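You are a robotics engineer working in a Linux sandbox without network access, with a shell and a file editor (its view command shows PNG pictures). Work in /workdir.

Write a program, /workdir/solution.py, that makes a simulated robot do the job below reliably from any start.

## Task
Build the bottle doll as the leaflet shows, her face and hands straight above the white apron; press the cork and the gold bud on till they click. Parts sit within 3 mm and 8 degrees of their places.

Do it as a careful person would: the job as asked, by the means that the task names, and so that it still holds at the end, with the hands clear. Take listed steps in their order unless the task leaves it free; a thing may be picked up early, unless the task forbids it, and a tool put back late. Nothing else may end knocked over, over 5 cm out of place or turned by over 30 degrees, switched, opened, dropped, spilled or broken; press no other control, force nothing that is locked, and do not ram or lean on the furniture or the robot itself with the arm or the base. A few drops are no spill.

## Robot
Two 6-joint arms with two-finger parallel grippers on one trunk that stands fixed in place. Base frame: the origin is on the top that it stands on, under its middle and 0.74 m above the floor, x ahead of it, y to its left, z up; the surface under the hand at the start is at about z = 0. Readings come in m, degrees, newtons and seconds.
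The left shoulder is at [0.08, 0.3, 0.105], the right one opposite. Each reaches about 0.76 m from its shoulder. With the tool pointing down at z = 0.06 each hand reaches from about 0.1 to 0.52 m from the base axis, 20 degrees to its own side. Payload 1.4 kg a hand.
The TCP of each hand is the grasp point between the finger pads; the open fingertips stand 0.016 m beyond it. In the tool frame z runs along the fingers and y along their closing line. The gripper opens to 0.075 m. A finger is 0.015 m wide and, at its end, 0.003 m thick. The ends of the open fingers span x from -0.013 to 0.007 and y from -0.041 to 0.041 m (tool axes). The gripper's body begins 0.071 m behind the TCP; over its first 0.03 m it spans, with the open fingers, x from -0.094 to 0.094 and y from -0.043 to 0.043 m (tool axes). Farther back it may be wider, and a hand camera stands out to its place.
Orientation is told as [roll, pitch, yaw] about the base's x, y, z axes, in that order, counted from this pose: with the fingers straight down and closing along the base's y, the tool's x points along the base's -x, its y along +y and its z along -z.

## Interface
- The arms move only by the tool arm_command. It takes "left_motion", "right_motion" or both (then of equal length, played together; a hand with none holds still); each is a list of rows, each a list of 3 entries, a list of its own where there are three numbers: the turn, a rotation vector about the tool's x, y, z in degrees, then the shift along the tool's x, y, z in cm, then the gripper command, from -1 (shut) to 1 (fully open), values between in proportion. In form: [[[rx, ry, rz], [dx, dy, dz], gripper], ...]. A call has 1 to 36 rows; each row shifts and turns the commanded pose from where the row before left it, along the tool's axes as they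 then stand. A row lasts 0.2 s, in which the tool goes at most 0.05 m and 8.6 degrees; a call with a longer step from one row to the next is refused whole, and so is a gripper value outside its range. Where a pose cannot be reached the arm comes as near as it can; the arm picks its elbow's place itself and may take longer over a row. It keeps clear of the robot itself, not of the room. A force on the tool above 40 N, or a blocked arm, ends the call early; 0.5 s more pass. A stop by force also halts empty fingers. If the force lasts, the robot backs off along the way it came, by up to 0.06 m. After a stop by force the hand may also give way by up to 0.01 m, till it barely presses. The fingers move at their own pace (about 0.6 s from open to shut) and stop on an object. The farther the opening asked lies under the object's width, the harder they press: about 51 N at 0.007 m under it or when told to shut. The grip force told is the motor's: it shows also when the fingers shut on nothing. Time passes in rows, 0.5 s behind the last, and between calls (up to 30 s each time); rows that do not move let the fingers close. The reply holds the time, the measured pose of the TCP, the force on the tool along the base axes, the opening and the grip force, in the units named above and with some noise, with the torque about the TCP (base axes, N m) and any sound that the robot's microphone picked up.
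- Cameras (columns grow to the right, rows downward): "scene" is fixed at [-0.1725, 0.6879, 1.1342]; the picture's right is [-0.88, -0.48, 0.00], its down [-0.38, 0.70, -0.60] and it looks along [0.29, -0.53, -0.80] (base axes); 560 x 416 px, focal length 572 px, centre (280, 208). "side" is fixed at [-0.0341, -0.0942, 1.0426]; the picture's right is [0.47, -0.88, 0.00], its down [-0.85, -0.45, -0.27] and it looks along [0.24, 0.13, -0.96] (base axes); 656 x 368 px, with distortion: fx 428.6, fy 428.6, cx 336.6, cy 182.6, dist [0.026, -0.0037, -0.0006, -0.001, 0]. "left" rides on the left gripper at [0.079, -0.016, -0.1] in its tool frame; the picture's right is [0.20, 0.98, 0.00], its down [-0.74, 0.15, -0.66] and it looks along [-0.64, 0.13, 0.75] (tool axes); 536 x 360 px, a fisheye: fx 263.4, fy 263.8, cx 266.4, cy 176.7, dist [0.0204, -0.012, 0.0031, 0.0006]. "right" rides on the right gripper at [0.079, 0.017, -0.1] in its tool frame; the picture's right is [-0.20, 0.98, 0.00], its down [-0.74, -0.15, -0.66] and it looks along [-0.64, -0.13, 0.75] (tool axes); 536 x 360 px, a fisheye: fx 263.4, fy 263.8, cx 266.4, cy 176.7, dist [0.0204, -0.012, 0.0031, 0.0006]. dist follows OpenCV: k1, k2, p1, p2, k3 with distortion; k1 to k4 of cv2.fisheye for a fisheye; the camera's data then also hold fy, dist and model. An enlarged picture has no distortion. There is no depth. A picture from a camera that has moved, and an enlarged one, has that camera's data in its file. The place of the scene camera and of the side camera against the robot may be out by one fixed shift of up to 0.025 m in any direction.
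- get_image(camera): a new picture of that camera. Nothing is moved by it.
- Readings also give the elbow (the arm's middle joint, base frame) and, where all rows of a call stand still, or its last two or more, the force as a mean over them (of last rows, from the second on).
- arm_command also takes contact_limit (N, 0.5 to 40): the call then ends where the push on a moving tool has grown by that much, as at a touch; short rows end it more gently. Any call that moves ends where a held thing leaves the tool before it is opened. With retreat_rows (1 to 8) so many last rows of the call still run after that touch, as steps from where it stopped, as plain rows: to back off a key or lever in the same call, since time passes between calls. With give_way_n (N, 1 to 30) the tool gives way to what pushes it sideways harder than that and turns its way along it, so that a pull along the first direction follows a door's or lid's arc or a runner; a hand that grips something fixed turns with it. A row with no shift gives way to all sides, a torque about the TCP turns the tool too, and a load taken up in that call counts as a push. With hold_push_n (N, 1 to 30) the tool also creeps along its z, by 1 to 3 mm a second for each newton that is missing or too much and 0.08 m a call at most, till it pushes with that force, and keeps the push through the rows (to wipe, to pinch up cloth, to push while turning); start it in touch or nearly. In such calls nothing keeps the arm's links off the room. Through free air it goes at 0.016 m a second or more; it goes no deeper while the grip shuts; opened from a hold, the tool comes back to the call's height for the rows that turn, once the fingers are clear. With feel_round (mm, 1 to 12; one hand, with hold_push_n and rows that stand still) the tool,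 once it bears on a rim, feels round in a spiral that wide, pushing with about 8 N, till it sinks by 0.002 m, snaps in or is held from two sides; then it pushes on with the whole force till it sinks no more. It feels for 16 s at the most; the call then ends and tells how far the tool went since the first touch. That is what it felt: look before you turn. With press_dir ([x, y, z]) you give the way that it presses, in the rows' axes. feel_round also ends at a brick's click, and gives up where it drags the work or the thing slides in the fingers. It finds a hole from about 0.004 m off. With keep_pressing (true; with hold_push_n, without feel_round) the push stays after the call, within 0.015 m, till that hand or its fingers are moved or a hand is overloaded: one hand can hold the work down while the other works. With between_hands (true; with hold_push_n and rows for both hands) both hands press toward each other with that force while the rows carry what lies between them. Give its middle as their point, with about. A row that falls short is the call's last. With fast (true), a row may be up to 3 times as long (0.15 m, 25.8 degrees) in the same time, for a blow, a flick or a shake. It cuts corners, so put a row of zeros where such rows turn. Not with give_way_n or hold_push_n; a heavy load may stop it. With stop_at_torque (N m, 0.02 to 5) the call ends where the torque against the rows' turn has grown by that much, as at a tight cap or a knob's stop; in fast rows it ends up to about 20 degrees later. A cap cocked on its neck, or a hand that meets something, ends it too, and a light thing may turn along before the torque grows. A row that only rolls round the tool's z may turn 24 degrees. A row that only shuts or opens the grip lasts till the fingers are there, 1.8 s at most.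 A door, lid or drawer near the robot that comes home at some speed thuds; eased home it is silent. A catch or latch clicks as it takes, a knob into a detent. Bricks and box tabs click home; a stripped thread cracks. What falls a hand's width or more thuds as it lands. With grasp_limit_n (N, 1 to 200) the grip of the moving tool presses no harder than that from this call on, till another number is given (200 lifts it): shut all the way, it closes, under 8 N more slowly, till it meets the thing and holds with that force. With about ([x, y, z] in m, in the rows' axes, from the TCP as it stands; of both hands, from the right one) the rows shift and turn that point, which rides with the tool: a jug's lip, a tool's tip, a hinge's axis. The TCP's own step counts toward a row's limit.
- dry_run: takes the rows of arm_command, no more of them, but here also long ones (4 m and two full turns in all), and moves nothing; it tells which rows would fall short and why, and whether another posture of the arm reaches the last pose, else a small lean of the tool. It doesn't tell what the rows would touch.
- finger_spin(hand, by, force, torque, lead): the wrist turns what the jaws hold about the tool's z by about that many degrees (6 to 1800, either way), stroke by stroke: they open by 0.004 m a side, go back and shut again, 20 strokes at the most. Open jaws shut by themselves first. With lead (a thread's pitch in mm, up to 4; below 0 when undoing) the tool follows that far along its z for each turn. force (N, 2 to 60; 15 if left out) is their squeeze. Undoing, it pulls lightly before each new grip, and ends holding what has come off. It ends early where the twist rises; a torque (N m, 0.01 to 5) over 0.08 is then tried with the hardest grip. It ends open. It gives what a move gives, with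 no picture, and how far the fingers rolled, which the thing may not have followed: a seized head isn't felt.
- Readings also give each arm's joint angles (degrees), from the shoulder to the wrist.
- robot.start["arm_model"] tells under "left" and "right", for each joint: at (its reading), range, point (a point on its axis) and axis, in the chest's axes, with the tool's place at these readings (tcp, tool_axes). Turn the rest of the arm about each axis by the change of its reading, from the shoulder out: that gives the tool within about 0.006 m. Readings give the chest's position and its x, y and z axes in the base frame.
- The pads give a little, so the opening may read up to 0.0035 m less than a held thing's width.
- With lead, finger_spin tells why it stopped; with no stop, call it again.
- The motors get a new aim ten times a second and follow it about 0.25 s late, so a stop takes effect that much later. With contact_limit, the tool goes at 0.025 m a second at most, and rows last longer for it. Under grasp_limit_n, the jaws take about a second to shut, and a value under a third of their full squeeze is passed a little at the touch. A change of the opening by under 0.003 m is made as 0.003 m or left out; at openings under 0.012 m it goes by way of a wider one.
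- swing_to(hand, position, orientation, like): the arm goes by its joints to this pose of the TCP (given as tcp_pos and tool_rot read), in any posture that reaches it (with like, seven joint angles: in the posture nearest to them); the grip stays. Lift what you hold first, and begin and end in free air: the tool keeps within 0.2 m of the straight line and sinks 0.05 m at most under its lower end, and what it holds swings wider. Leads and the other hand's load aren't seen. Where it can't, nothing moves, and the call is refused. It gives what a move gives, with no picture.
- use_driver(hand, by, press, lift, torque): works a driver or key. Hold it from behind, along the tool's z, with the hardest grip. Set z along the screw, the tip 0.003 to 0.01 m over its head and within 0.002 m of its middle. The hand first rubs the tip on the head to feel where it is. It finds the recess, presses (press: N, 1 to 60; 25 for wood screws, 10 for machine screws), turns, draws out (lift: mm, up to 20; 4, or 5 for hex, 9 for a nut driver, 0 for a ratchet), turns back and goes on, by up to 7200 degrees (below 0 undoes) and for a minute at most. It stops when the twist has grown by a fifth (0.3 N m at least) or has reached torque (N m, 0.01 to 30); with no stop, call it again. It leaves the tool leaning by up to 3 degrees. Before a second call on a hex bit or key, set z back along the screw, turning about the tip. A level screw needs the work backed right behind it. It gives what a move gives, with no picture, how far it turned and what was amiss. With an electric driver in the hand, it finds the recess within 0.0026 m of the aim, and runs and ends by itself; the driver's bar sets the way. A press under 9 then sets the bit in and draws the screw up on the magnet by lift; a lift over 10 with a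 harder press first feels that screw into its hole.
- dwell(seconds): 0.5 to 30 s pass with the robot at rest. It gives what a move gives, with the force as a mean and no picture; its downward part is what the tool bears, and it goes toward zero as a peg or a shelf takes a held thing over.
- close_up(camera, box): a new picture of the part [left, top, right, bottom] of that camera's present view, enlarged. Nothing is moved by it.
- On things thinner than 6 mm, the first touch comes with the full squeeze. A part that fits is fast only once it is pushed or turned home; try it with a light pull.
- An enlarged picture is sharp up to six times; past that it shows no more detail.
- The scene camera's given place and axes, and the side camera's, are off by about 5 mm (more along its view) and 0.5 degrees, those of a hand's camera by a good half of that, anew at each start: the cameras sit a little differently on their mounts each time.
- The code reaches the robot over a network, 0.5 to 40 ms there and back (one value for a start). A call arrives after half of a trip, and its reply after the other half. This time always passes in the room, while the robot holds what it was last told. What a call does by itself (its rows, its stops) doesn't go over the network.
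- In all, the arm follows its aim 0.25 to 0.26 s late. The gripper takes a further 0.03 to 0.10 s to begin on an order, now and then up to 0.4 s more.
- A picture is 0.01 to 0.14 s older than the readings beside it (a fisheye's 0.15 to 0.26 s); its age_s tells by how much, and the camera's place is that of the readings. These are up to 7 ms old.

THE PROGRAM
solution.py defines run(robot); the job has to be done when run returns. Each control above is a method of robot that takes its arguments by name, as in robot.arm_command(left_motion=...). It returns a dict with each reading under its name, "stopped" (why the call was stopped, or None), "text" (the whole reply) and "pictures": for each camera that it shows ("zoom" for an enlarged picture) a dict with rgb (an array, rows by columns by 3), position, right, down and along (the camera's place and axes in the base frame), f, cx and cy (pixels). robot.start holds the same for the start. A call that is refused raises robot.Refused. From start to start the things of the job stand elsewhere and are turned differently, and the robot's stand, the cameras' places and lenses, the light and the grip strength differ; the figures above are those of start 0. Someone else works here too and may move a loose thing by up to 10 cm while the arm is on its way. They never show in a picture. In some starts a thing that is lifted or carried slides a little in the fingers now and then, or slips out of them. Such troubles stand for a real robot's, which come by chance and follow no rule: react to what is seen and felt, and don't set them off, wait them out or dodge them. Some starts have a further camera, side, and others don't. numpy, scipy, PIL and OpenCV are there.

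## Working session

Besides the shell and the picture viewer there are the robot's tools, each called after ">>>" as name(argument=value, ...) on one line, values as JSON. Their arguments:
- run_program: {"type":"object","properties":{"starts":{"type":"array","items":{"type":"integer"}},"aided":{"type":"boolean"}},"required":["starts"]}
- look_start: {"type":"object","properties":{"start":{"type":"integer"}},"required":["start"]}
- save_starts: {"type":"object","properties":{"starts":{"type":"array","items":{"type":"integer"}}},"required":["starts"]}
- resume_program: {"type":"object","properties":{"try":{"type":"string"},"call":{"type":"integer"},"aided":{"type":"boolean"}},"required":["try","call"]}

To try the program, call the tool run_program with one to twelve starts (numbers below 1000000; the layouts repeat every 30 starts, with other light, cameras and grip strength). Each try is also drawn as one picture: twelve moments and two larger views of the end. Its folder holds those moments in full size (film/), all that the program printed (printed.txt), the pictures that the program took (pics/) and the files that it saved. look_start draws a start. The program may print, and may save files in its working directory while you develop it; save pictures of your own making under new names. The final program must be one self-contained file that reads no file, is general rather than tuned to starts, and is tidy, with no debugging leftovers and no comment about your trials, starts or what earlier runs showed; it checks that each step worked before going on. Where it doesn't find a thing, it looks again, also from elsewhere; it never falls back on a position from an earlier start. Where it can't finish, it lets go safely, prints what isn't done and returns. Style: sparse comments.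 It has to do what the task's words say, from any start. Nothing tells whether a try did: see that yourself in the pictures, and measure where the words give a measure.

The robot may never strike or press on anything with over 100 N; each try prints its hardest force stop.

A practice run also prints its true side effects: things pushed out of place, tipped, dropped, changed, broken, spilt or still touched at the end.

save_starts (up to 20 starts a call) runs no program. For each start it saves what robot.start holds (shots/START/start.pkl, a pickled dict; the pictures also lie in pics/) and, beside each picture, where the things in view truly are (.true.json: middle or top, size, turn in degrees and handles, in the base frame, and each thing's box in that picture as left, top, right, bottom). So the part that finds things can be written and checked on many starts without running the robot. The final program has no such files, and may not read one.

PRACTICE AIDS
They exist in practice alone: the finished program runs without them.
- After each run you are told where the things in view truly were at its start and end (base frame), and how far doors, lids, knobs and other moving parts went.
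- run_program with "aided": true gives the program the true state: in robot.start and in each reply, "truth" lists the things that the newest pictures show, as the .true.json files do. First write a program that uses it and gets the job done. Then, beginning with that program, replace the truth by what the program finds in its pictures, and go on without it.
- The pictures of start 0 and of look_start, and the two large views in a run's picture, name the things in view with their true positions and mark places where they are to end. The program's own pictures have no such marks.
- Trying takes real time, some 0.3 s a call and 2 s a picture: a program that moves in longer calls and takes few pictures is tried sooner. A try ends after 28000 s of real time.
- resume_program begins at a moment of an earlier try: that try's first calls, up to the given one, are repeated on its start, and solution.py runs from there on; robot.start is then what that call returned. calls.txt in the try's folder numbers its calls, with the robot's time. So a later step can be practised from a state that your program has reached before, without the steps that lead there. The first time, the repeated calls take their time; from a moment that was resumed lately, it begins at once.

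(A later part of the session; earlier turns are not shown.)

```bash
cd /workdir && wc -l src/*.py dev/*.py && cat src/a_geom.py src/b_shape.py
```

```text
   220 src/a_geom.py
   252 src/b_shape.py
   134 src/c_parts.py
   118 src/d_fit.py
   150 src/e_belief.py
   188 src/f_scene.py
   142 src/g_arm.py
   215 src/h_plan.py
    18 dev/boxfit.py
    35 dev/campose.py
    26 dev/e1.py
    25 dev/e2.py
    42 dev/e3.py
    33 dev/e4.py
    40 dev/errmodel.py
    46 dev/exp.py
    24 dev/fitfingers.py
    56 dev/fitpar.py
    23 dev/initviews.py
    39 dev/kin0.py
     4 dev/lib.py
     3 dev/lib0.py
    56 dev/log0.py
   100 dev/models.py
  1989 total
from functools import lru_cache

import cv2
import numpy as np
from scipy.spatial import ConvexHull
from scipy.spatial.transform import Rotation

# Lengths are in mm and angles in radians, except where the robot is spoken to.
DEG = np.pi / 180
EX, EY, EZ = np.eye(3)
DOWN = np.diag([-1.0, 1.0, -1.0])
SIDE = {"left": 1, "right": -1}


def rot(v):
    return Rotation.from_rotvec(np.asarray(v, float)).as_matrix()


def rotvec(R):
    return Rotation.from_matrix(R).as_rotvec()


def rotz(a):
    return rot(np.multiply.outer(a, EZ))


def unit(v):
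    v = np.asarray(v, float)
    return v / (np.linalg.norm(v, axis=-1, keepdims=True) + 1e-12)


def norm(v):
    return np.linalg.norm(v, axis=-1)


def wrap(a):
    return (a + np.pi) % (2 * np.pi) - np.pi


def pose(R=np.eye(3), p=(0, 0, 0)):
    R, p = np.asarray(R, float), np.asarray(p, float)
    T = np.zeros(np.broadcast_shapes(R.shape[:-2], p.shape[:-1]) + (4, 4))
    T[..., :3, :3], T[..., :3, 3], T[..., 3, 3] = R, p, 1
    return T


def inv(T):
    Rt = np.swapaxes(T[..., :3, :3], -1, -2)
    return pose(Rt, -np.einsum("...ij,...j->...i", Rt, T[..., :3, 3]))


def apply(T, X):
    """Points X (n, 3) moved by one pose or by a stack of poses."""
    return np.asarray(X, float) @ np.swapaxes(T[..., :3, :3], -1, -2) + T[..., None, :3, 3]


def shifted(T, d):
    return pose(T[..., :3, :3], T[..., :3, 3] + d)


def twist(v):
    return pose(rot(v[..., 3:]), v[..., :3])


def untwist(T):
    return np.concatenate([T[..., :3, 3], rotvec(T[..., :3, :3])], -1)


def adjoint(T):
    R = T[:3, :3]
    return np.block([[R, np.cross(T[:3, 3], R.T).T], [np.zeros((3, 3)), R]])


def spread(mm, degrees):
    return np.r_[np.ones(3) * mm, np.ones(3) * degrees * DEG]


def bearing(v):
    return np.arctan2(v[..., 1], v[..., 0])


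def swing(a, b):
    """The shortest rotation that takes direction a to direction b."""
    a, b = unit(a), unit(b)
    axis = np.cross(a, b) + 1e-9 * np.cross(a, [0.6, 0.64, 0.48])
    return rot(unit(axis) * np.arctan2(norm(np.cross(a, b)), np.sum(a * b, -1))[..., None])


def tilt_of(T):
    return np.arccos(np.clip(T[..., 2, 2], -1, 1))


def tool_rot(heading, lean, bank=0.0):
    """Fingers down, leaning toward the heading with the camera underneath, then banked about tool x."""
    return rotz(heading) @ rot(np.multiply.outer(-lean, EY)) @ DOWN @ rot(np.multiply.outer(bank, EX))


def grid(*axes):
    return [g.ravel() for g in np.meshgrid(*axes, indexing="ij")]


def spaced(low, high, step):
    return np.arange(low, high + step / 2, step)


def blend(A, B, s):
    w = rotvec(A[:3, :3].T @ B[:3, :3])
    return pose(A[:3, :3] @ rot(np.outer(s, w)), A[:3, 3] + np.outer(s, B[:3, 3] - A[:3, 3]))


# ---------------------------------------------------------------- arm kinematics

UPPER_ARM, FOREARM, FOREARM_BEND, WRIST = 264.0, 252.24, 13.76 * DEG, 74.0
WRIST_TO_TCP = np.array([44.0, 0.0, 166.3])
JOINT_LOW = np.array([-140, -88, 2, -88, -88, -118]) * DEG
JOINT_HIGH = np.array([140, 118, 175, 88, 88, 118]) * DEG


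def foot_of(side):
    return np.array([60.0, 300.0 * SIDE[side], 105.1])


def forward(q, side, chain=False):
    """Tool pose at joint angles q; with chain also each joint's axis and a point on it."""
    q = np.asarray(q, float)
    a, b, c, d, e, f = np.moveaxis(q, -1, 0)
    out = np.stack([np.cos(a), np.sin(a), 0 * a], -1)
    across = np.cross(EZ, out)

    def link(angle):
        return np.sin(angle)[..., None] * out + np.cos(angle)[..., None] * EZ

    foot = foot_of(side) + 0 * out
    shoulder = foot + 20 * out
    elbow = shoulder + UPPER_ARM * link(b)
    knuckle = elbow + FOREARM * link(b + c - FOREARM_BEND)
    wrist = knuckle + WRIST * link(b + c + d)
    z = np.cos(e)[..., None] * link(b + c + d) + np.sin(e)[..., None] * across
    x0 = link(b + c + d + np.pi / 2)
    x = np.cos(f)[..., None] * x0 + np.sin(f)[..., None] * np.cross(z, x0)
    R = np.stack([x, np.cross(z, x), z], -1)
    T = pose(R, wrist + R @ WRIST_TO_TCP)
    if not chain:
        return T
    axes = np.stack([EZ + 0 * out, across, across, across, -x0, z], -2)
    return T, axes, np.stack([foot, shoulder, elbow, knuckle, wrist, wrist], -2)


def inverse(T, side):
    """Joint angles for tool poses."""
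    x, z = T[..., :3, 0], T[..., :3, 2]
    w = T[..., :3, 3] - T[..., :3, :3] @ WRIST_TO_TCP - foot_of(side)
    a = bearing(w)
    out = np.stack([np.cos(a), np.sin(a), 0 * a], -1)
    pitch = np.arctan2(np.sum(z * out, -1), z[..., 2]) % (2 * np.pi)
    r = np.hypot(w[..., 0], w[..., 1]) - 20 - WRIST * np.sin(pitch)
    h = w[..., 2] - WRIST * np.cos(pitch)
    cos = (r * r + h * h - UPPER_ARM ** 2 - FOREARM ** 2) / (2 * UPPER_ARM * FOREARM)
    bend = np.arccos(np.clip(cos, -1, 1))
    b = np.arctan2(r, h) - np.arctan2(FOREARM * np.sin(bend), UPPER_ARM + FOREARM * np.cos(bend))
    c = bend + FOREARM_BEND
    e = np.arcsin(np.clip(np.sum(z * np.cross(EZ, out), -1), -1, 1))
    x0 = np.cos(pitch)[..., None] * out - np.sin(pitch)[..., None] * EZ
    f = np.arctan2(np.sum(x * np.cross(z, x0), -1), np.sum(x * x0, -1))
    return np.stack([a, b, c, pitch - b - c, e, f], -1)


def slack_of(q):
    """How far each posture is from a joint limit, a stretched elbow or a wrist in line."""
    slack = np.minimum(q - JOINT_LOW, JOINT_HIGH - q).min(-1)
    return np.minimum(np.minimum(slack, q[..., 2] - FOREARM_BEND - 20 * DEG), 0.5 * (76 * DEG - np.abs(q[..., 4])))


def read_pose(reply, side):
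    R = Rotation.from_euler("xyz", reply[side + "_tool_rot"], degrees=True).as_matrix() @ DOWN
    return pose(R, 1000 * np.array(reply[side + "_tcp_pos"]))


# ---------------------------------------------------------------- cameras

class Picture:
    """One picture with its lens; told is the camera pose that came with it."""

    def __init__(self, data, camera):
        self.camera, self.rgb, self.gain = camera, data["rgb"], np.ones(3, np.float32)
        self.f = np.array([data["f"], data.get("fy", data["f"])], float)
        self.c = np.array([data["cx"], data["cy"]], float) - 0.5
        self.model, self.k = data.get("model"), data.get("dist")
        self.size = np.array(self.rgb.shape[1::-1])
        u, _, vt = np.linalg.svd(np.c_[data["right"], data["down"], data["along"]])
        self.told = pose(u @ vt, 1000 * np.array(data["position"]))

    def project(self, X):
        z, k = X[..., 2:], self.k
        if self.model == "fisheye":
            r = norm(X[..., :2])[..., None] + 1e-9
            t = np.minimum(np.arctan2(r, z), 1.6)
            s = t * (1 + k[0] * t ** 2 + k[1] * t ** 4 + k[2] * t ** 6 + k[3] * t ** 8) / r
            return X[..., :2] * s * self.f + self.c
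        xy = X[..., :2] / np.maximum(z, 1e-3)
        if k is not None:
            r2 = np.minimum(np.sum(xy * xy, -1, keepdims=True), 2)
            xy = xy * (1 + k[0] * r2 + k[1] * r2 ** 2)
        return xy * self.f + self.c

    def rays(self, uv):
        xy = (np.asarray(uv, float) - self.c) / self.f
        d, k = norm(xy)[..., None] + 1e-9, self.k
        t = d
        if self.model == "fisheye":
            for _ in range(6):
                t = d / (1 + k[0] * t ** 2 + k[1] * t ** 4 + k[2] * t ** 6 + k[3] * t ** 8)
            return np.concatenate([xy / d * np.sin(t), np.cos(t)], -1)
        if k is not None:
            for _ in range(6):
                t = d / (1 + k[0] * t ** 2 + k[1] * t ** 4)
        return unit(np.concatenate([xy / d * t, np.ones_like(t)], -1))

    def holds(self, uv, border=0):
        return ((uv >= border) & (uv <= self.size - 1 - border)).all(-1)


# ---------------------------------------------------------------- shapes

# Log brightness, red-green and yellow-blue, then their spread: in brightness, in saturation, in hue.
COLOURS = {
    "skin": (4.9, 0.40, 0.48, 0.75, 0.2, 0.12), "wood": (4.85, 0.34, 0.48, 0.75, 0.2, 0.12),
    "stem": (5.0, 0.27, 0.43, 0.75, 0.2, 0.13), "red": (4.85, 0.85, 0.52, 0.75, 0.42, 0.14),
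    "green": (4.35, -0.40, 0.16, 0.8, 0.27, 0.16), "yellow": (5.1, 0.10, 0.60, 0.75, 0.26, 0.15),
    "white": (5.25, 0.05, 0.08, 0.5, 0.17, 0.12), "black": (3.95, 0.08, 0.09, 0.55, 0.3, 0.14),
    "pink": (5.15, 0.47, 0.06, 0.75, 0.2, 0.13), "orange": (4.85, 0.70, 0.70, 0.75, 0.25, 0.13),
    "blue": (4.9, -0.52, -0.58, 0.75, 0.3, 0.16), "gold": (4.5, 0.48, 0.90, 0.75, 0.24, 0.19),
    "grey": (4.25, 0.02, 0.01, 0.55, 0.16, 0.12),
}
COLOUR_NAMES = list(COLOURS) + ["any"]
ANY = len(COLOURS)
SMOOTH = 0.94


def colour(name):
    return COLOUR_NAMES.index(name)


def belly(low, widest, high, paint, powers=(2.0, 2.0), n=8):
    """Profile entries bulging from the point low over widest to high."""
    s = np.linspace(0, 1, n + 1)
    r = np.r_[widest[0] + (low[0] - widest[0]) * s[::-1] ** powers[0], widest[0] + (high[0] - widest[0]) * s[1:] ** powers[1]]
    z = np.r_[widest[1] + (low[1] - widest[1]) * s[::-1], widest[1] + (high[1] - widest[1]) * s[1:]]
    return [(a, b, paint) for a, b in zip(r, z)]


def banded(profile, *bands):
    """Repaints the rising stretches of a profile between the heights (low, high, paint)."""
    for low, high, paint in bands:
        out = []
        for (r, z, c), (r2, z2, _) in zip(profile, profile[1:] + profile[:1]):
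            inside = z2 > z and low <= z < high
            out.append((r, z, paint if inside else c))
            for cut, after in ((low, paint), (high, c)):
                if z < cut < z2:
                    out.append((r + (r2 - r) * (cut - z) / (z2 - z), cut, after))
        profile = out
    return profile


def bore(radius, top, paint, chamfer=1.2):
    return [(radius + chamfer, top, paint), (radius, top - chamfer, paint), (radius, chamfer, paint),
            (radius + chamfer, 0, paint)]


def ball(centre, radius, paint):
    a = np.linspace(-np.pi / 2, np.pi / 2, int(radius) + 10)
    return [(radius * np.cos(t), radius * np.sin(t), paint) for t in a], pose(p=centre)


def rod(a, b, radius, paint):
    d = np.subtract(b, a)
    return [(0, 0, paint), (radius, 0, paint), (radius, norm(d), paint), (0, norm(d), paint)], pose(swing(EZ, d), a)


def scattered(X, count):
    """Points of X in such an order that any first few are evenly spread."""
    X = X[::1 + len(X) // 6000]
    picks, gaps = [], norm(X - X.mean(0)) + 1e3
    for _ in range(count):
        picks.append(X[gaps.argmax()])
        gaps = np.minimum(gaps, norm(X - picks[-1]))
    return np.array(picks)


class Shape:
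    """Bodies of revolution, each a closed (radius, height, paint) profile with its pose."""

    def __init__(self, lathes, step=1.0, voxel=0.5, paint=None, lines=()):
        self.lathes = [l if isinstance(l, tuple) else (l, pose()) for l in lathes]
        self.voxel = voxel
        verts, links, creases, count = [], [], list(lines), 0
        for profile, T in self.lathes:
            v, l, c = self._mesh(profile, T, step)
            verts.append(v), links.append(l + count), creases.extend(c)
            count += len(v)
        verts, self.links, creases = np.vstack(verts), np.vstack(links), np.vstack(creases or [np.zeros((0, 17))])
        self.V, self.N, self.paint = verts[:, :3], verts[:, 3:6], verts[:, 6].astype(int)
        if paint:
            self.paint = paint(self.V, self.paint)
        self.low, high = self.V.min(0) - 6, self.V.max(0) + 6
        self.middle = (self.low + high) / 2
        self.radius = norm(self.V - self.middle).max()
        self._bake(high)
        bare = self.distance(self.V) > -0.6 * voxel - 0.2
        self.links = self.links[bare[self.links].all(1)]
        self.creases = creases[self.distance(creases[:, :3]) > -0.6 * voxel - 0.2]
        weight = verts[:, 7] * bare
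        self.skin = np.searchsorted(np.cumsum(weight), (np.arange(1500) * 0.618034 % 1) * weight.sum())
        self.points = scattered(self.V[bare], 500)

    @staticmethod
    def _mesh(profile, T, step):
        P = np.array([p[:2] for p in profile], float)
        paints = [colour(p[2]) for p in profile]
        along = np.roll(P, -1, 0) - P
        length, along = norm(along), unit(along)
        normal = along[:, ::-1] * [1, -1]
        n = max(28, int(2 * np.pi * P[:, 0].max() / step))
        phi = np.arange(n) * 2 * np.pi / n
        e = np.stack([np.cos(phi), np.sin(phi), 0 * phi], -1) @ T[:3, :3].T

        def ring(v):
            return v[0] * e + v[1] * T[:3, 2]

        def vertex_normal(i, j):
            j %= len(P)
            return unit(normal[i] + normal[j]) if along[i] @ along[j] > SMOOTH else normal[i]

        verts, links, creases = [], [], []
        for i, p in enumerate(P):
            border = paints[i] != paints[i - 1] and ANY not in (paints[i], paints[i - 1])
            if p[0] > 0.2 and (along[i] @ along[i - 1] <= SMOOTH or border):
                keep = slice(None, None, max(1, int(n * step / (2 * np.pi * p[0]))))
                creases.append(np.c_[ring(p) + T[:3, 3], np.cross(T[:3, 2], e), ring(vertex_normal(i, i - 1)),
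                                     ring(vertex_normal(i - 1, i)), ring(along[i]),
                                     np.tile([paints[i], paints[i - 1]], (n, 1))][keep])
            if p[0] + P[(i + 1) % len(P), 0] < 0.2:
                continue
            m = int(length[i] / step) + 1
            n0, n1 = vertex_normal(i, i - 1), vertex_normal(i, i + 1)
            for k in range(m + 1):
                x, here = p + along[i] * length[i] * k / m, len(verts) * n + np.arange(n)
                area = x[0] / n * length[i] / (m + 1)
                verts.append(np.c_[ring(x) + T[:3, 3], ring(unit(n0 + (n1 - n0) * k / m)), np.tile([paints[i], area], (n, 1))])
                if k:
                    links += [np.c_[here, np.roll(here, 1)], np.c_[here, here - n]]
        return np.vstack(verts), np.vstack(links), creases

    def _bake(self, high):
        axes = [np.arange(a, b, self.voxel, dtype=np.float32) for a, b in zip(self.low, high)]
        X = np.stack(np.meshgrid(*axes, indexing="ij"), -1)
        self.field = np.full(X.shape[:3], 1e3, np.float32)
        for profile, T in self.lathes:
            P = np.array([p[:2] for p in profile], float)
            origin = np.array([-P[:, 0].max(), P[:, 1].min()]) - 8
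            size = ((P.max(0) + 8 - origin) * 10).astype(int)
            inside = np.zeros(size[::-1], np.uint8)
            for half in (P, P * [-1, 1]):
                cv2.fillPoly(inside, [np.round((half - origin) * 10).astype(np.int32)], 1)
            flat = (cv2.distanceTransform(1 - inside, cv2.DIST_L2, 5) - cv2.distanceTransform(inside, cv2.DIST_L2, 5)) / 10
            x = (X - T[:3, 3].astype(np.float32)) @ T[:3, :3].astype(np.float32)
            u, v = (np.hypot(x[..., 0], x[..., 1]) - origin[0]) * 10, (x[..., 2] - origin[1]) * 10
            i, j = np.clip(u + 0.5, 0, size[0] - 1).astype(int), np.clip(v + 0.5, 0, size[1] - 1).astype(int)
            self.field = np.minimum(self.field, flat[j, i] + np.maximum(np.hypot(u - i, v - j) - 1, 0) / 10)

    def distance(self, X):
        u = (X - self.low) / self.voxel
        i = np.clip(u + 0.5, 0, np.array(self.field.shape) - 1).astype(int)
        beyond = np.maximum(np.abs(u - i).max(-1) - 0.5, 0) * self.voxel
        return self.field[i[..., 0], i[..., 1], i[..., 2]] + beyond

    def blocks(self, eye, X, slack=-0.5):
        """Which sight lines from the eye to the points X pass through the shape (all in its frame)."""
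        d = unit(eye - X)
        mid = np.sum((self.middle - X) * d, -1)
        chord = self.radius ** 2 - norm(X + mid[:, None] * d - self.middle) ** 2
        half = np.sqrt(np.maximum(chord, 0))
        start, end = np.maximum(mid - half, 1.0), np.minimum(mid + half, norm(eye - X))
        hit, i = np.zeros(len(X), bool), np.flatnonzero(end > start)
        s = start[i, None] + (end - start)[i, None] * np.linspace(0, 1, 22 + int(self.radius / 2)) ** 1.3
        hit[i] = (self.distance(X[i, None] + s[..., None] * d[i, None]) < slack).any(1)
        return hit

    def outline(self, eye, most=400):
        """Edges seen from the eye: points, outward directions, inner and outer paints."""
        g = np.einsum("ij,ij->i", self.N, self.V - eye)
        i, j = self.links[(g[self.links[:, 0]] < 0) != (g[self.links[:, 1]] < 0)].T
        s = (g[i] / (g[i] - g[j]))[:, None]
        limb = (self.V[i] + s * (self.V[j] - self.V[i]), unit(self.N[i] + s * (self.N[j] - self.N[i])),
                self.paint[i], np.full(len(i), ANY))
        X, m, inner, outer = (np.concatenate(pair) for pair in zip(limb, facing_creases(self.creases, eye)))
        keep = np.argsort(np.arange(len(X)) * 0.618034 % 1)[:most]
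        keep = keep[~self.blocks(eye, X[keep])]
        return X[keep], m[keep], inner[keep], outer[keep]

    def facing(self, eye, most=400):
        """Surface points seen from the eye, with their paints."""
        i = self.skin[:most]
        i = i[np.sum(self.N[i] * unit(eye - self.V[i]), -1) > 0.25]
        i = i[~self.blocks(eye, self.V[i])]
        return self.V[i], self.paint[i]


class Solid:
    """Convex blocks, each given by its corners; the edges of the first so many are used in fitting."""

    def __init__(self, blocks, paint, edged=None, step=1.5, padding=None):
        self.padding = np.array(padding or [0] * len(blocks), float)[:len(blocks)]
        hulls = [ConvexHull(corners) for corners in blocks]
        self.planes = [np.unique(h.equations.round(5), axis=0) for h in hulls]
        self.V = np.vstack([h.points[h.vertices] for h in hulls])
        self.V_padding = np.repeat(self.padding, [len(h.vertices) for h in hulls])
        self.middle = (self.V.min(0) + self.V.max(0)) / 2
        self.radius, self.paint = norm(self.V - self.middle).max(), colour(paint)
        creases = [np.zeros((0, 17))]
        for h in hulls[:edged]:
            for i, k in zip(*np.nonzero(h.neighbors > np.arange(len(h.neighbors))[:, None])):
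                na, nb = h.equations[i, :3], h.equations[h.neighbors[i, k], :3]
                a, b = h.points[np.delete(h.simplices[i], k)]
                if na @ nb < 0.999:
                    into = unit(np.cross(na, b - a))
                    into *= np.sign(into @ (h.points[h.simplices[i, k]] - a))
                    X = np.linspace(a, b, int(norm(b - a) / step) + 3)[1:-1]
                    creases.append(np.c_[X, np.tile(np.r_[unit(b - a), na, nb, into, self.paint, self.paint], (len(X), 1))])
        self.creases = np.vstack(creases)

    def distance(self, X):
        return np.min([(X @ p[:, :3].T + p[:, 3]).max(-1) - extra for p, extra in zip(self.planes, self.padding)], 0)

    def blocks(self, eye, X, slack=-0.5):
        hit = np.zeros(len(X), bool)
        for p in self.planes:
            start, end = X @ p[:, :3].T + p[:, 3] - slack, p[:, :3] @ eye + p[:, 3] - slack
            cross = start / np.where(np.abs(start - end) < 1e-9, 1e-9, start - end)
            enter, leave = np.where(start > 0, cross, 0).max(1), np.where(end > 0, cross, 1).min(1)
            hit |= (enter < leave) & ~((start > 0) & (end > 0)).any(1)
        return hit

    def outline(self, eye, most=400):
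        X, m, inner, outer = facing_creases(self.creases, eye)
        keep = np.flatnonzero((outer == ANY) & ~self.blocks(eye, eye + 3 * (X + 0.4 * m - eye), 0))
        keep = keep[np.argsort(np.arange(len(keep)) * 0.618034 % 1)[:most]]
        return X[keep], m[keep], inner[keep], outer[keep]


def box(x, y, z):
    return np.stack(grid(x, y, z), -1)


def facing_creases(creases, eye):
    """Creases are rows of point, tangent, both faces' normals, the way into the first face, both paints."""
    X, tangent, na, nb, into = (creases[:, k:k + 3] for k in range(0, 15, 3))
    ray = unit(X - eye)
    a, b = np.sum(na * ray, -1) < -0.08, np.sum(nb * ray, -1) < -0.08
    pa, pb = creases[:, 15].astype(int), creases[:, 16].astype(int)
    m = unit(np.cross(ray, tangent))
    into_b = np.cross(nb, tangent) * -np.sign(np.sum(np.cross(na, tangent) * into, -1))[:, None]
    m *= -np.sign(np.sum(m * np.where(a[:, None], into, into_b), -1))[:, None]
    seen = (a | b) & (np.abs(np.sum(ray * tangent, -1)) < 0.97)
    return X[seen], m[seen], np.where(a, pa, pb)[seen], np.where(a & b, pb, ANY)[seen]


def painted_line(X, normal, left, right):
    """Crease rows for a paint border through the points X."""
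    tangent = unit(np.gradient(X, axis=0))
    return np.c_[X, tangent, normal, normal, np.cross(normal, tangent), np.tile([colour(left), colour(right)], (len(X), 1))]
```

```bash
cd /workdir && cat src/c_parts.py src/d_fit.py
```

```text
# ---------------------------------------------------------------- the kit

def bottle_shape():
    body = belly((27.8, 0), (28, 44), (20.1, 80), "red", (2, 3.9), 10)
    body = banded(body[:-1] + [(20.1, 80, "skin")], (0, 1.7, "yellow"), (1.7, 12.4, "green"), (12.4, 14.3, "yellow"))
    neck = [(12.5, 80, "skin"), (12.5, 128.7, "skin"), (11.2, 130, "skin"), (9.7, 130, "skin"), (8.7, 129, "any"),
            (8.7, 95, "any"), (0, 95, "any")]

    def half_apron(z):
        return np.interp(z, [14, 76], [39.4, 21.4]) * DEG

    def border(angle, z, left, right):
        r, higher = (np.interp(h, [p[1] for p in body], [p[0] for p in body]) for h in (z, z + 1))
        e = np.c_[np.cos(angle), np.sin(angle), 0 * angle]
        return painted_line(e * r[:, None] + np.outer(z, EZ), unit(e + np.outer(r - higher, EZ)), left, right)

    def apron(V, paint):
        front = (np.abs(bearing(V)) < half_apron(V[:, 2])) & (V[:, 2] < 76.7)
        return np.where(front & (paint == colour("red")), colour("white"), paint)

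    z = np.linspace(16, 76, 50)
    lines = [border(half_apron(z), z, "white", "red"), border(-half_apron(z), z, "red", "white")]
    return Shape([[(0, 0, "any")] + body + neck], 1.6, 0.7, apron, lines)


def bodice_shape():
    lathes = [belly((17.3, 0), (19.4, 19.3), (16.4, 28), "green", (1.1, 2.2), 5) + bore(12.9, 28, "green", 1.0)]
    arm = np.array([[0.1, 19.3, 21.6], [2.1, 28.8, 15.6], [8.6, 33, 8.2], [21.7, 21.2, 8.1], [24.8, 4.5, 12.4]])
    for P in (arm, arm * [1, -1, 1]):
        lathes += [rod(P[0], P[1], 4.6, "green"), ball(P[2], 3.3, "skin"), ball(P[3], 3.3, "skin"), ball(P[4], 4.5, "skin")]
        lathes += [rod(a, b, 3.3, "skin") for a, b in zip(P[1:], P[2:])]
    return Shape(lathes)


def head_shape():
    radius, middle = 19.5, 18 * EZ
    skull = [(radius * np.cos(t), 18 + radius * np.sin(t), "black") for t in np.linspace(-1, 1, 25) * np.arcsin(18 / radius)]

    def oval(turn, rise, width, height, inside, outside):
        t = np.linspace(0, 2 * np.pi, int(7 * width))
        y, z = width * np.cos(t) / radius, height * np.sin(t) / radius
        N = np.c_[np.sqrt(1 - y * y - z * z), y, z] @ (rotz(turn * DEG) @ rot(-rise * DEG * EY)).T
        line = painted_line(middle + radius * N, N, inside, outside)
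        return line[line[:, 2] > 0.3]

    def face(V, paint):
        d = (V - middle) @ rot(22 * DEG * EY)
        inside = (d[:, 0] > 0) & (np.hypot(d[:, 1] / 17.5, d[:, 2] / 17.1) < 1) & (norm(d) > radius - 0.2)
        return np.where(inside, colour("skin"), paint)

    lines = [oval(0, -22, 17.5, 17.1, "skin", "black")] + [oval(s, 3.4, 3.7, 2, "white", "skin") for s in (21, -21)]
    return Shape([skull + bore(3.3, 36, "black"), ball([-21.9, 0, 16.9], 9.1, "black")], 0.9, paint=face, lines=lines)


def pot_shape(radius, height, paint):
    r, h = radius, height
    wall = belly((0.56 * r, 0), (r, 0.42 * h), (0.555 * r, 0.85 * h), paint, (2.2, 2.1))
    wall += [(0.555 * r, 0.89 * h, paint), (0.693 * r, 0.935 * h, paint), (0.693 * r, h, paint)]
    wall = banded(wall, (0.133 * h, 0.17 * h, "white"), (0.17 * h, 0.584 * h, "any"), (0.584 * h, 0.668 * h, "white"))
    return Shape([wall + bore(3.4, h, paint)], 0.8)


def ring_shape(radius, height, hole, paint):
    return Shape([[(radius, 0, paint), (radius, height, paint)] + bore(hole, height, paint)], 0.8)


def necklace_shape():
    pearls = [ball(rotz(a) @ [17.8, 0, 4.5], 4.1, "white") for a in np.arange(14) * np.pi / 7]
    return Shape([[(15, 0, "gold"), (15, 6, "gold")] + bore(12.9, 6, "gold")] + pearls, 0.9)


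def cork_shape():
    return Shape([[(0, -13, "any"), (7, -13, "any"), (8.3, -11, "any"), (8.3, 0, "skin"), (12.5, 0, "skin"), (12.5, 5, "skin"),
                   (3, 5, "stem"), (3, 108.5, "stem"), (2, 109.5, "stem"), (0, 109.5, "stem")]])


def bud_shape():
    socket = [(0, 22, "gold"), (0, 11, "any"), (3.2, 11, "any"), (3.2, 0.8, "gold"), (4, 0, "gold")]
    return Shape([belly((6.7, 0), (8.3, 7.4), (0.7, 22), "gold", (3.1, 1.9), 6) + socket], 0.6)


NECK_TOP, STEM_TOP = 130.0, 239.5


class Part:
    """seat and entry: the height of its foot on the finished doll, and where it first meets the neck or stem."""

    def __init__(self, shape, paint, seat, entry, width, holds, faces=False, flips=False, clicks=False):
        self.shape, self.paint, self.seat, self.entry, self.width, self.holds = shape, paint, seat, entry, width, holds
        self.faces, self.flips, self.clicks = faces, flips, clicks
        self.centre = EZ * shape.middle[2]


def make_kit():
    return {
        "bottle": Part(bottle_shape(), "red", 0, 0, 25, [104, 116], faces=True),
        "sash": Part(ring_shape(20.7, 10, 12.9, "yellow"), "yellow", 80, NECK_TOP, 41.4, [7], flips=True),
        "bodice": Part(bodice_shape(), "green", 90, NECK_TOP, 38.8, [20], faces=True),
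        "necklace": Part(necklace_shape(), "white", 118, NECK_TOP, 43.5, [4.8]),
        "cork": Part(cork_shape(), "stem", 130, NECK_TOP + 13, 6, [24, 36, 50], clicks=True),
        "head": Part(head_shape(), "black", 135, STEM_TOP, 39, [18], faces=True),
        "pad": Part(ring_shape(14.1, 8, 3.4, "pink"), "pink", 171, STEM_TOP, 28.2, [5.5], flips=True),
        "large pot": Part(pot_shape(21, 28, "orange"), "orange", 179, STEM_TOP, 42, [11.8]),
        "small pot": Part(pot_shape(16, 22, "blue"), "blue", 207, STEM_TOP, 32, [9.3]),
        "bud": Part(bud_shape(), "gold", 229, STEM_TOP, 16.6, [7.5], clicks=True),
    }


BOARD_TOP = 18.0
BOARD = Solid([box([-120, 120], [-100, 100], [0, BOARD_TOP])], "wood", step=3)
PEGS = np.array([[x, y, z] for x, y in ((-59, 44), (47, 43), (59, -44), (-47, -43), (0, 0)) for z in (21, 25)], float)
SHEET = pose(rot(27 * DEG * EY))
LEAFLET = Solid([apply(SHEET, box([0, 3], [-210, 210], [0, 297]))], "white", step=5)

# Sections through a finger: z, its edges in x, its inner and outer face in y.
FINGER = [(16, -6, 7, 0, 2.5), (-15, -31, 7, 0, 7.5), (-55, -66, 7, 0, 27)]


@lru_cache(maxsize=200)
def hand_shape(gap, whole=True):
    """The gripper in its tool frame; whole adds what lies behind its own camera."""
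    cuts = [np.array([[far, inner, z], [near, inner, z], [near, outer, z], [far, inner + 2.5, z]]) + EY * gap / 2
            for z, far, near, inner, outer in FINGER]
    root = np.vstack([cuts[2], box([-98, 7], [gap / 2, gap / 2 + 27], [-72, -58]), [[-53, gap / 2, -40]]])
    pieces = [np.vstack(cuts[:2]), np.vstack(cuts[1:]), root]
    blocks = [piece * [1, s, 1] for piece in pieces for s in (1, -1)] + [box([-98, 7], [-43, 43], [-90, -68])]
    if whole:
        blocks += [box([-76, -12], [-32, 32], [-235, -90]), box([70, 100], [-30, 30], [-128, -96]),
                   box([-15, 75], [-20, 20], [-132, -112])]
    shape = Solid(blocks, "grey", 0 if whole else 4, 0.8, [0, 0, 1, 1, 3, 3, 4, 5, 6, 5])
    shape.creases = shape.creases[shape.creases[:, 2] > -45]
    return shape


# ---------------------------------------------------------------- fitting shapes to pictures

def features(rgb):
    rgb = np.asarray(rgb, np.float32)
    r, g, b = np.moveaxis(rgb, -1, 0)
    level = rgb.mean(-1) + 14
    return np.stack([np.log(level), (r - g) / level, (0.5 * (r + g) - b) / level], -1)


PAINTS = np.array(list(COLOURS.values()) + [(5, 0.1, 0.1, 99, 99, 99)], np.float32)
HUES = unit(PAINTS[:, 1:3]).astype(np.float32)
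CONTRAST = np.array([0.7, 1.0, 1.0], np.float32)


def likeness(F, paint):
    p, hue = PAINTS[paint], HUES[paint]
    level, a, b = np.moveaxis(F - p[..., :3], -1, 0)
    along, across = a * hue[..., 0] + b * hue[..., 1], b * hue[..., 0] - a * hue[..., 1]
    return np.exp(-0.5 * ((level / p[..., 3]) ** 2 + (along / p[..., 4]) ** 2 + (across / p[..., 5]) ** 2))


def sample(pic, uv, blur):
    """Colours at uv, after a Gaussian blur of about that many pixels."""
    level = int(np.clip(np.round(np.log2(max(blur, 0.1) / 0.7)), 0, 4))
    cache = pic.__dict__.setdefault("blurred", {})
    if level not in cache:
        cache[level] = cv2.GaussianBlur(pic.rgb.astype(np.float32) * pic.gain, (0, 0), 0.7 * 2 ** level)
    uv = np.clip(uv, -9999, 9999).astype(np.float32)
    return cv2.remap(cache[level], uv[..., 0], uv[..., 1], cv2.INTER_LINEAR, borderMode=cv2.BORDER_REPLICATE)


def in_view(pic, X, covers, border=3):
    """Which camera-frame points are in the picture and not behind any of the covers (shape, pose)."""
    seen = pic.holds(pic.project(X), border) & (X[:, 2] > 10)
    for shape, T in covers:
        back = inv(T)
        i = np.flatnonzero(seen)
        seen[i] = ~shape.blocks(back[:3, 3], apply(back, X[i]), 1.5 if isinstance(shape, Solid) else 0.7)
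    return seen


def edge_candidates(pic, X, m, inner, outer, reach):
    """Offsets along m at which the picture shows an edge like the expected one, and their weights."""
    here = pic.project(X)
    per_mm = pic.project(X + 0.1 * m) * 10 - here * 10
    scale = norm(per_mm)
    step = np.maximum(reach / 10, 0.7 / scale)
    k = np.arange(-13, 14)
    uv = here[:, None] + per_mm[:, None] * (step[:, None] * k)[..., None]
    rgb = sample(pic, uv, 0.5 * np.median(step * scale))
    F = features(rgb)
    slope = norm(rgb[:, 2:] - rgb[:, :-2])
    before, peak, after = slope[:, 1:-3], slope[:, 2:-2], slope[:, 3:-1]
    shift = np.clip(0.5 * (before - after) / np.minimum(before + after - 2 * peak, -1e-3), -0.5, 0.5)
    contrast = norm((F[:, 5:-1] - F[:, 1:-5]) * CONTRAST)
    inside = np.maximum(likeness(F[:, 1:-5], inner[:, None]), likeness(F[:, :-6], inner[:, None]))
    known = (outer != ANY)[:, None]
    beyond = np.where(known, np.maximum(likeness(F[:, 5:-1], outer[:, None]), likeness(F[:, 6:], outer[:, None])), 1)
    weight = contrast ** 2 / (contrast ** 2 + 0.12 ** 2) * (0.08 + 0.92 * np.sqrt(inside)) * (0.08 + 0.92 * np.sqrt(beyond))
    wrong_way = (inner != outer)[:, None] & (inner != ANY)[:, None]
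    wrong_way = wrong_way & (likeness(F[:, 5:-1], inner[:, None]) > 1.5 * inside + 0.05)
    weight *= (peak >= before) & (peak > after) & pic.holds(uv[:, 3:-3], 2)
    return (k[3:-3] + shift) * step[:, None], weight * np.where(wrong_way, 0.3, 1), 1 / scale


class Fit:
    """A pose T in the camera frame; the picture asks for a twist d about it with root @ d = rest."""

    def __init__(self, T, root=None, rest=None, score=0.0, count=0):
        self.T, self.root, self.rest, self.score, self.count = T, root, rest, score, count


def refine(shape, pic, T, reaches, covers=(), prior=None, most=400):
    """Pulls the shape's edges onto the picture's. prior is a pose with the root of its information."""
    fit = Fit(T)
    for reach in reaches:
        X, m, inner, outer = shape.outline(inv(T)[:3, 3], most)
        seen = in_view(pic, apply(T, X), covers)
        if seen.sum() < 12:
            return Fit(T)
        X, m, inner, outer = X[seen], m[seen], inner[seen], outer[seen]
        offset, weight, pixel = edge_candidates(pic, apply(T, X), m @ T[:3, :3].T, inner, outer, reach)
        J, rows = np.c_[m, np.cross(X, m)], np.arange(len(X))
        floor = 0.06 + 0.5 * pixel + 0.002 * shape.radius
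        H0, g0 = np.diag([1e-3] * 3 + [4.0] * 3), np.zeros(6)
        if prior is not None:
            H0, g0 = H0 + prior[1].T @ prior[1], prior[1].T @ prior[1] @ untwist(inv(T) @ prior[0])
        d = np.zeros(6)
        for width in reach * np.array([0.7, 0.5, 0.35, 0.25, 0.18, 0.12]):
            sigma = np.maximum(width, floor)
            miss = offset - (J @ d)[:, None]
            match = weight * np.exp(-0.5 * (miss / sigma[:, None]) ** 2)
            best = match.argmax(1)
            match = match[rows, best]
            w = match / (match + 0.15) / sigma ** 2 * min(1, 120 / len(X))
            H, g = (J.T * w) @ J, (J.T * w) @ offset[rows, best]
            d = np.linalg.solve(H + H0, g + g0)
        T = T @ twist(d)
        values, vectors = np.linalg.eigh(H)
        root = (vectors * np.sqrt(np.maximum(values, 1e-9))).T
        rest = vectors.T @ (g - H @ d) / np.sqrt(np.maximum(values, 1e-9))
        worth = np.where(inner == outer, 0.35, 1)
        fit = Fit(T, root, rest, float(match @ worth / worth.sum()), len(X))
        fit.points = X, m, offset[rows, best] - J @ d, match
    return fit


def paint_score(shape, pic, T, covers=(), most=500):
    """How well the picture's colours agree with the shape's paints at pose T."""
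    X, paint = shape.facing(inv(T)[:3, 3], most)
    X = apply(T, X)
    seen = in_view(pic, X, covers) & (paint != ANY)
    if seen.sum() < 8:
        return 0.0
    F = features(sample(pic, pic.project(X[seen])[None], 1.4))[0]
    return float(np.sqrt(likeness(F, paint[seen])).mean())
```

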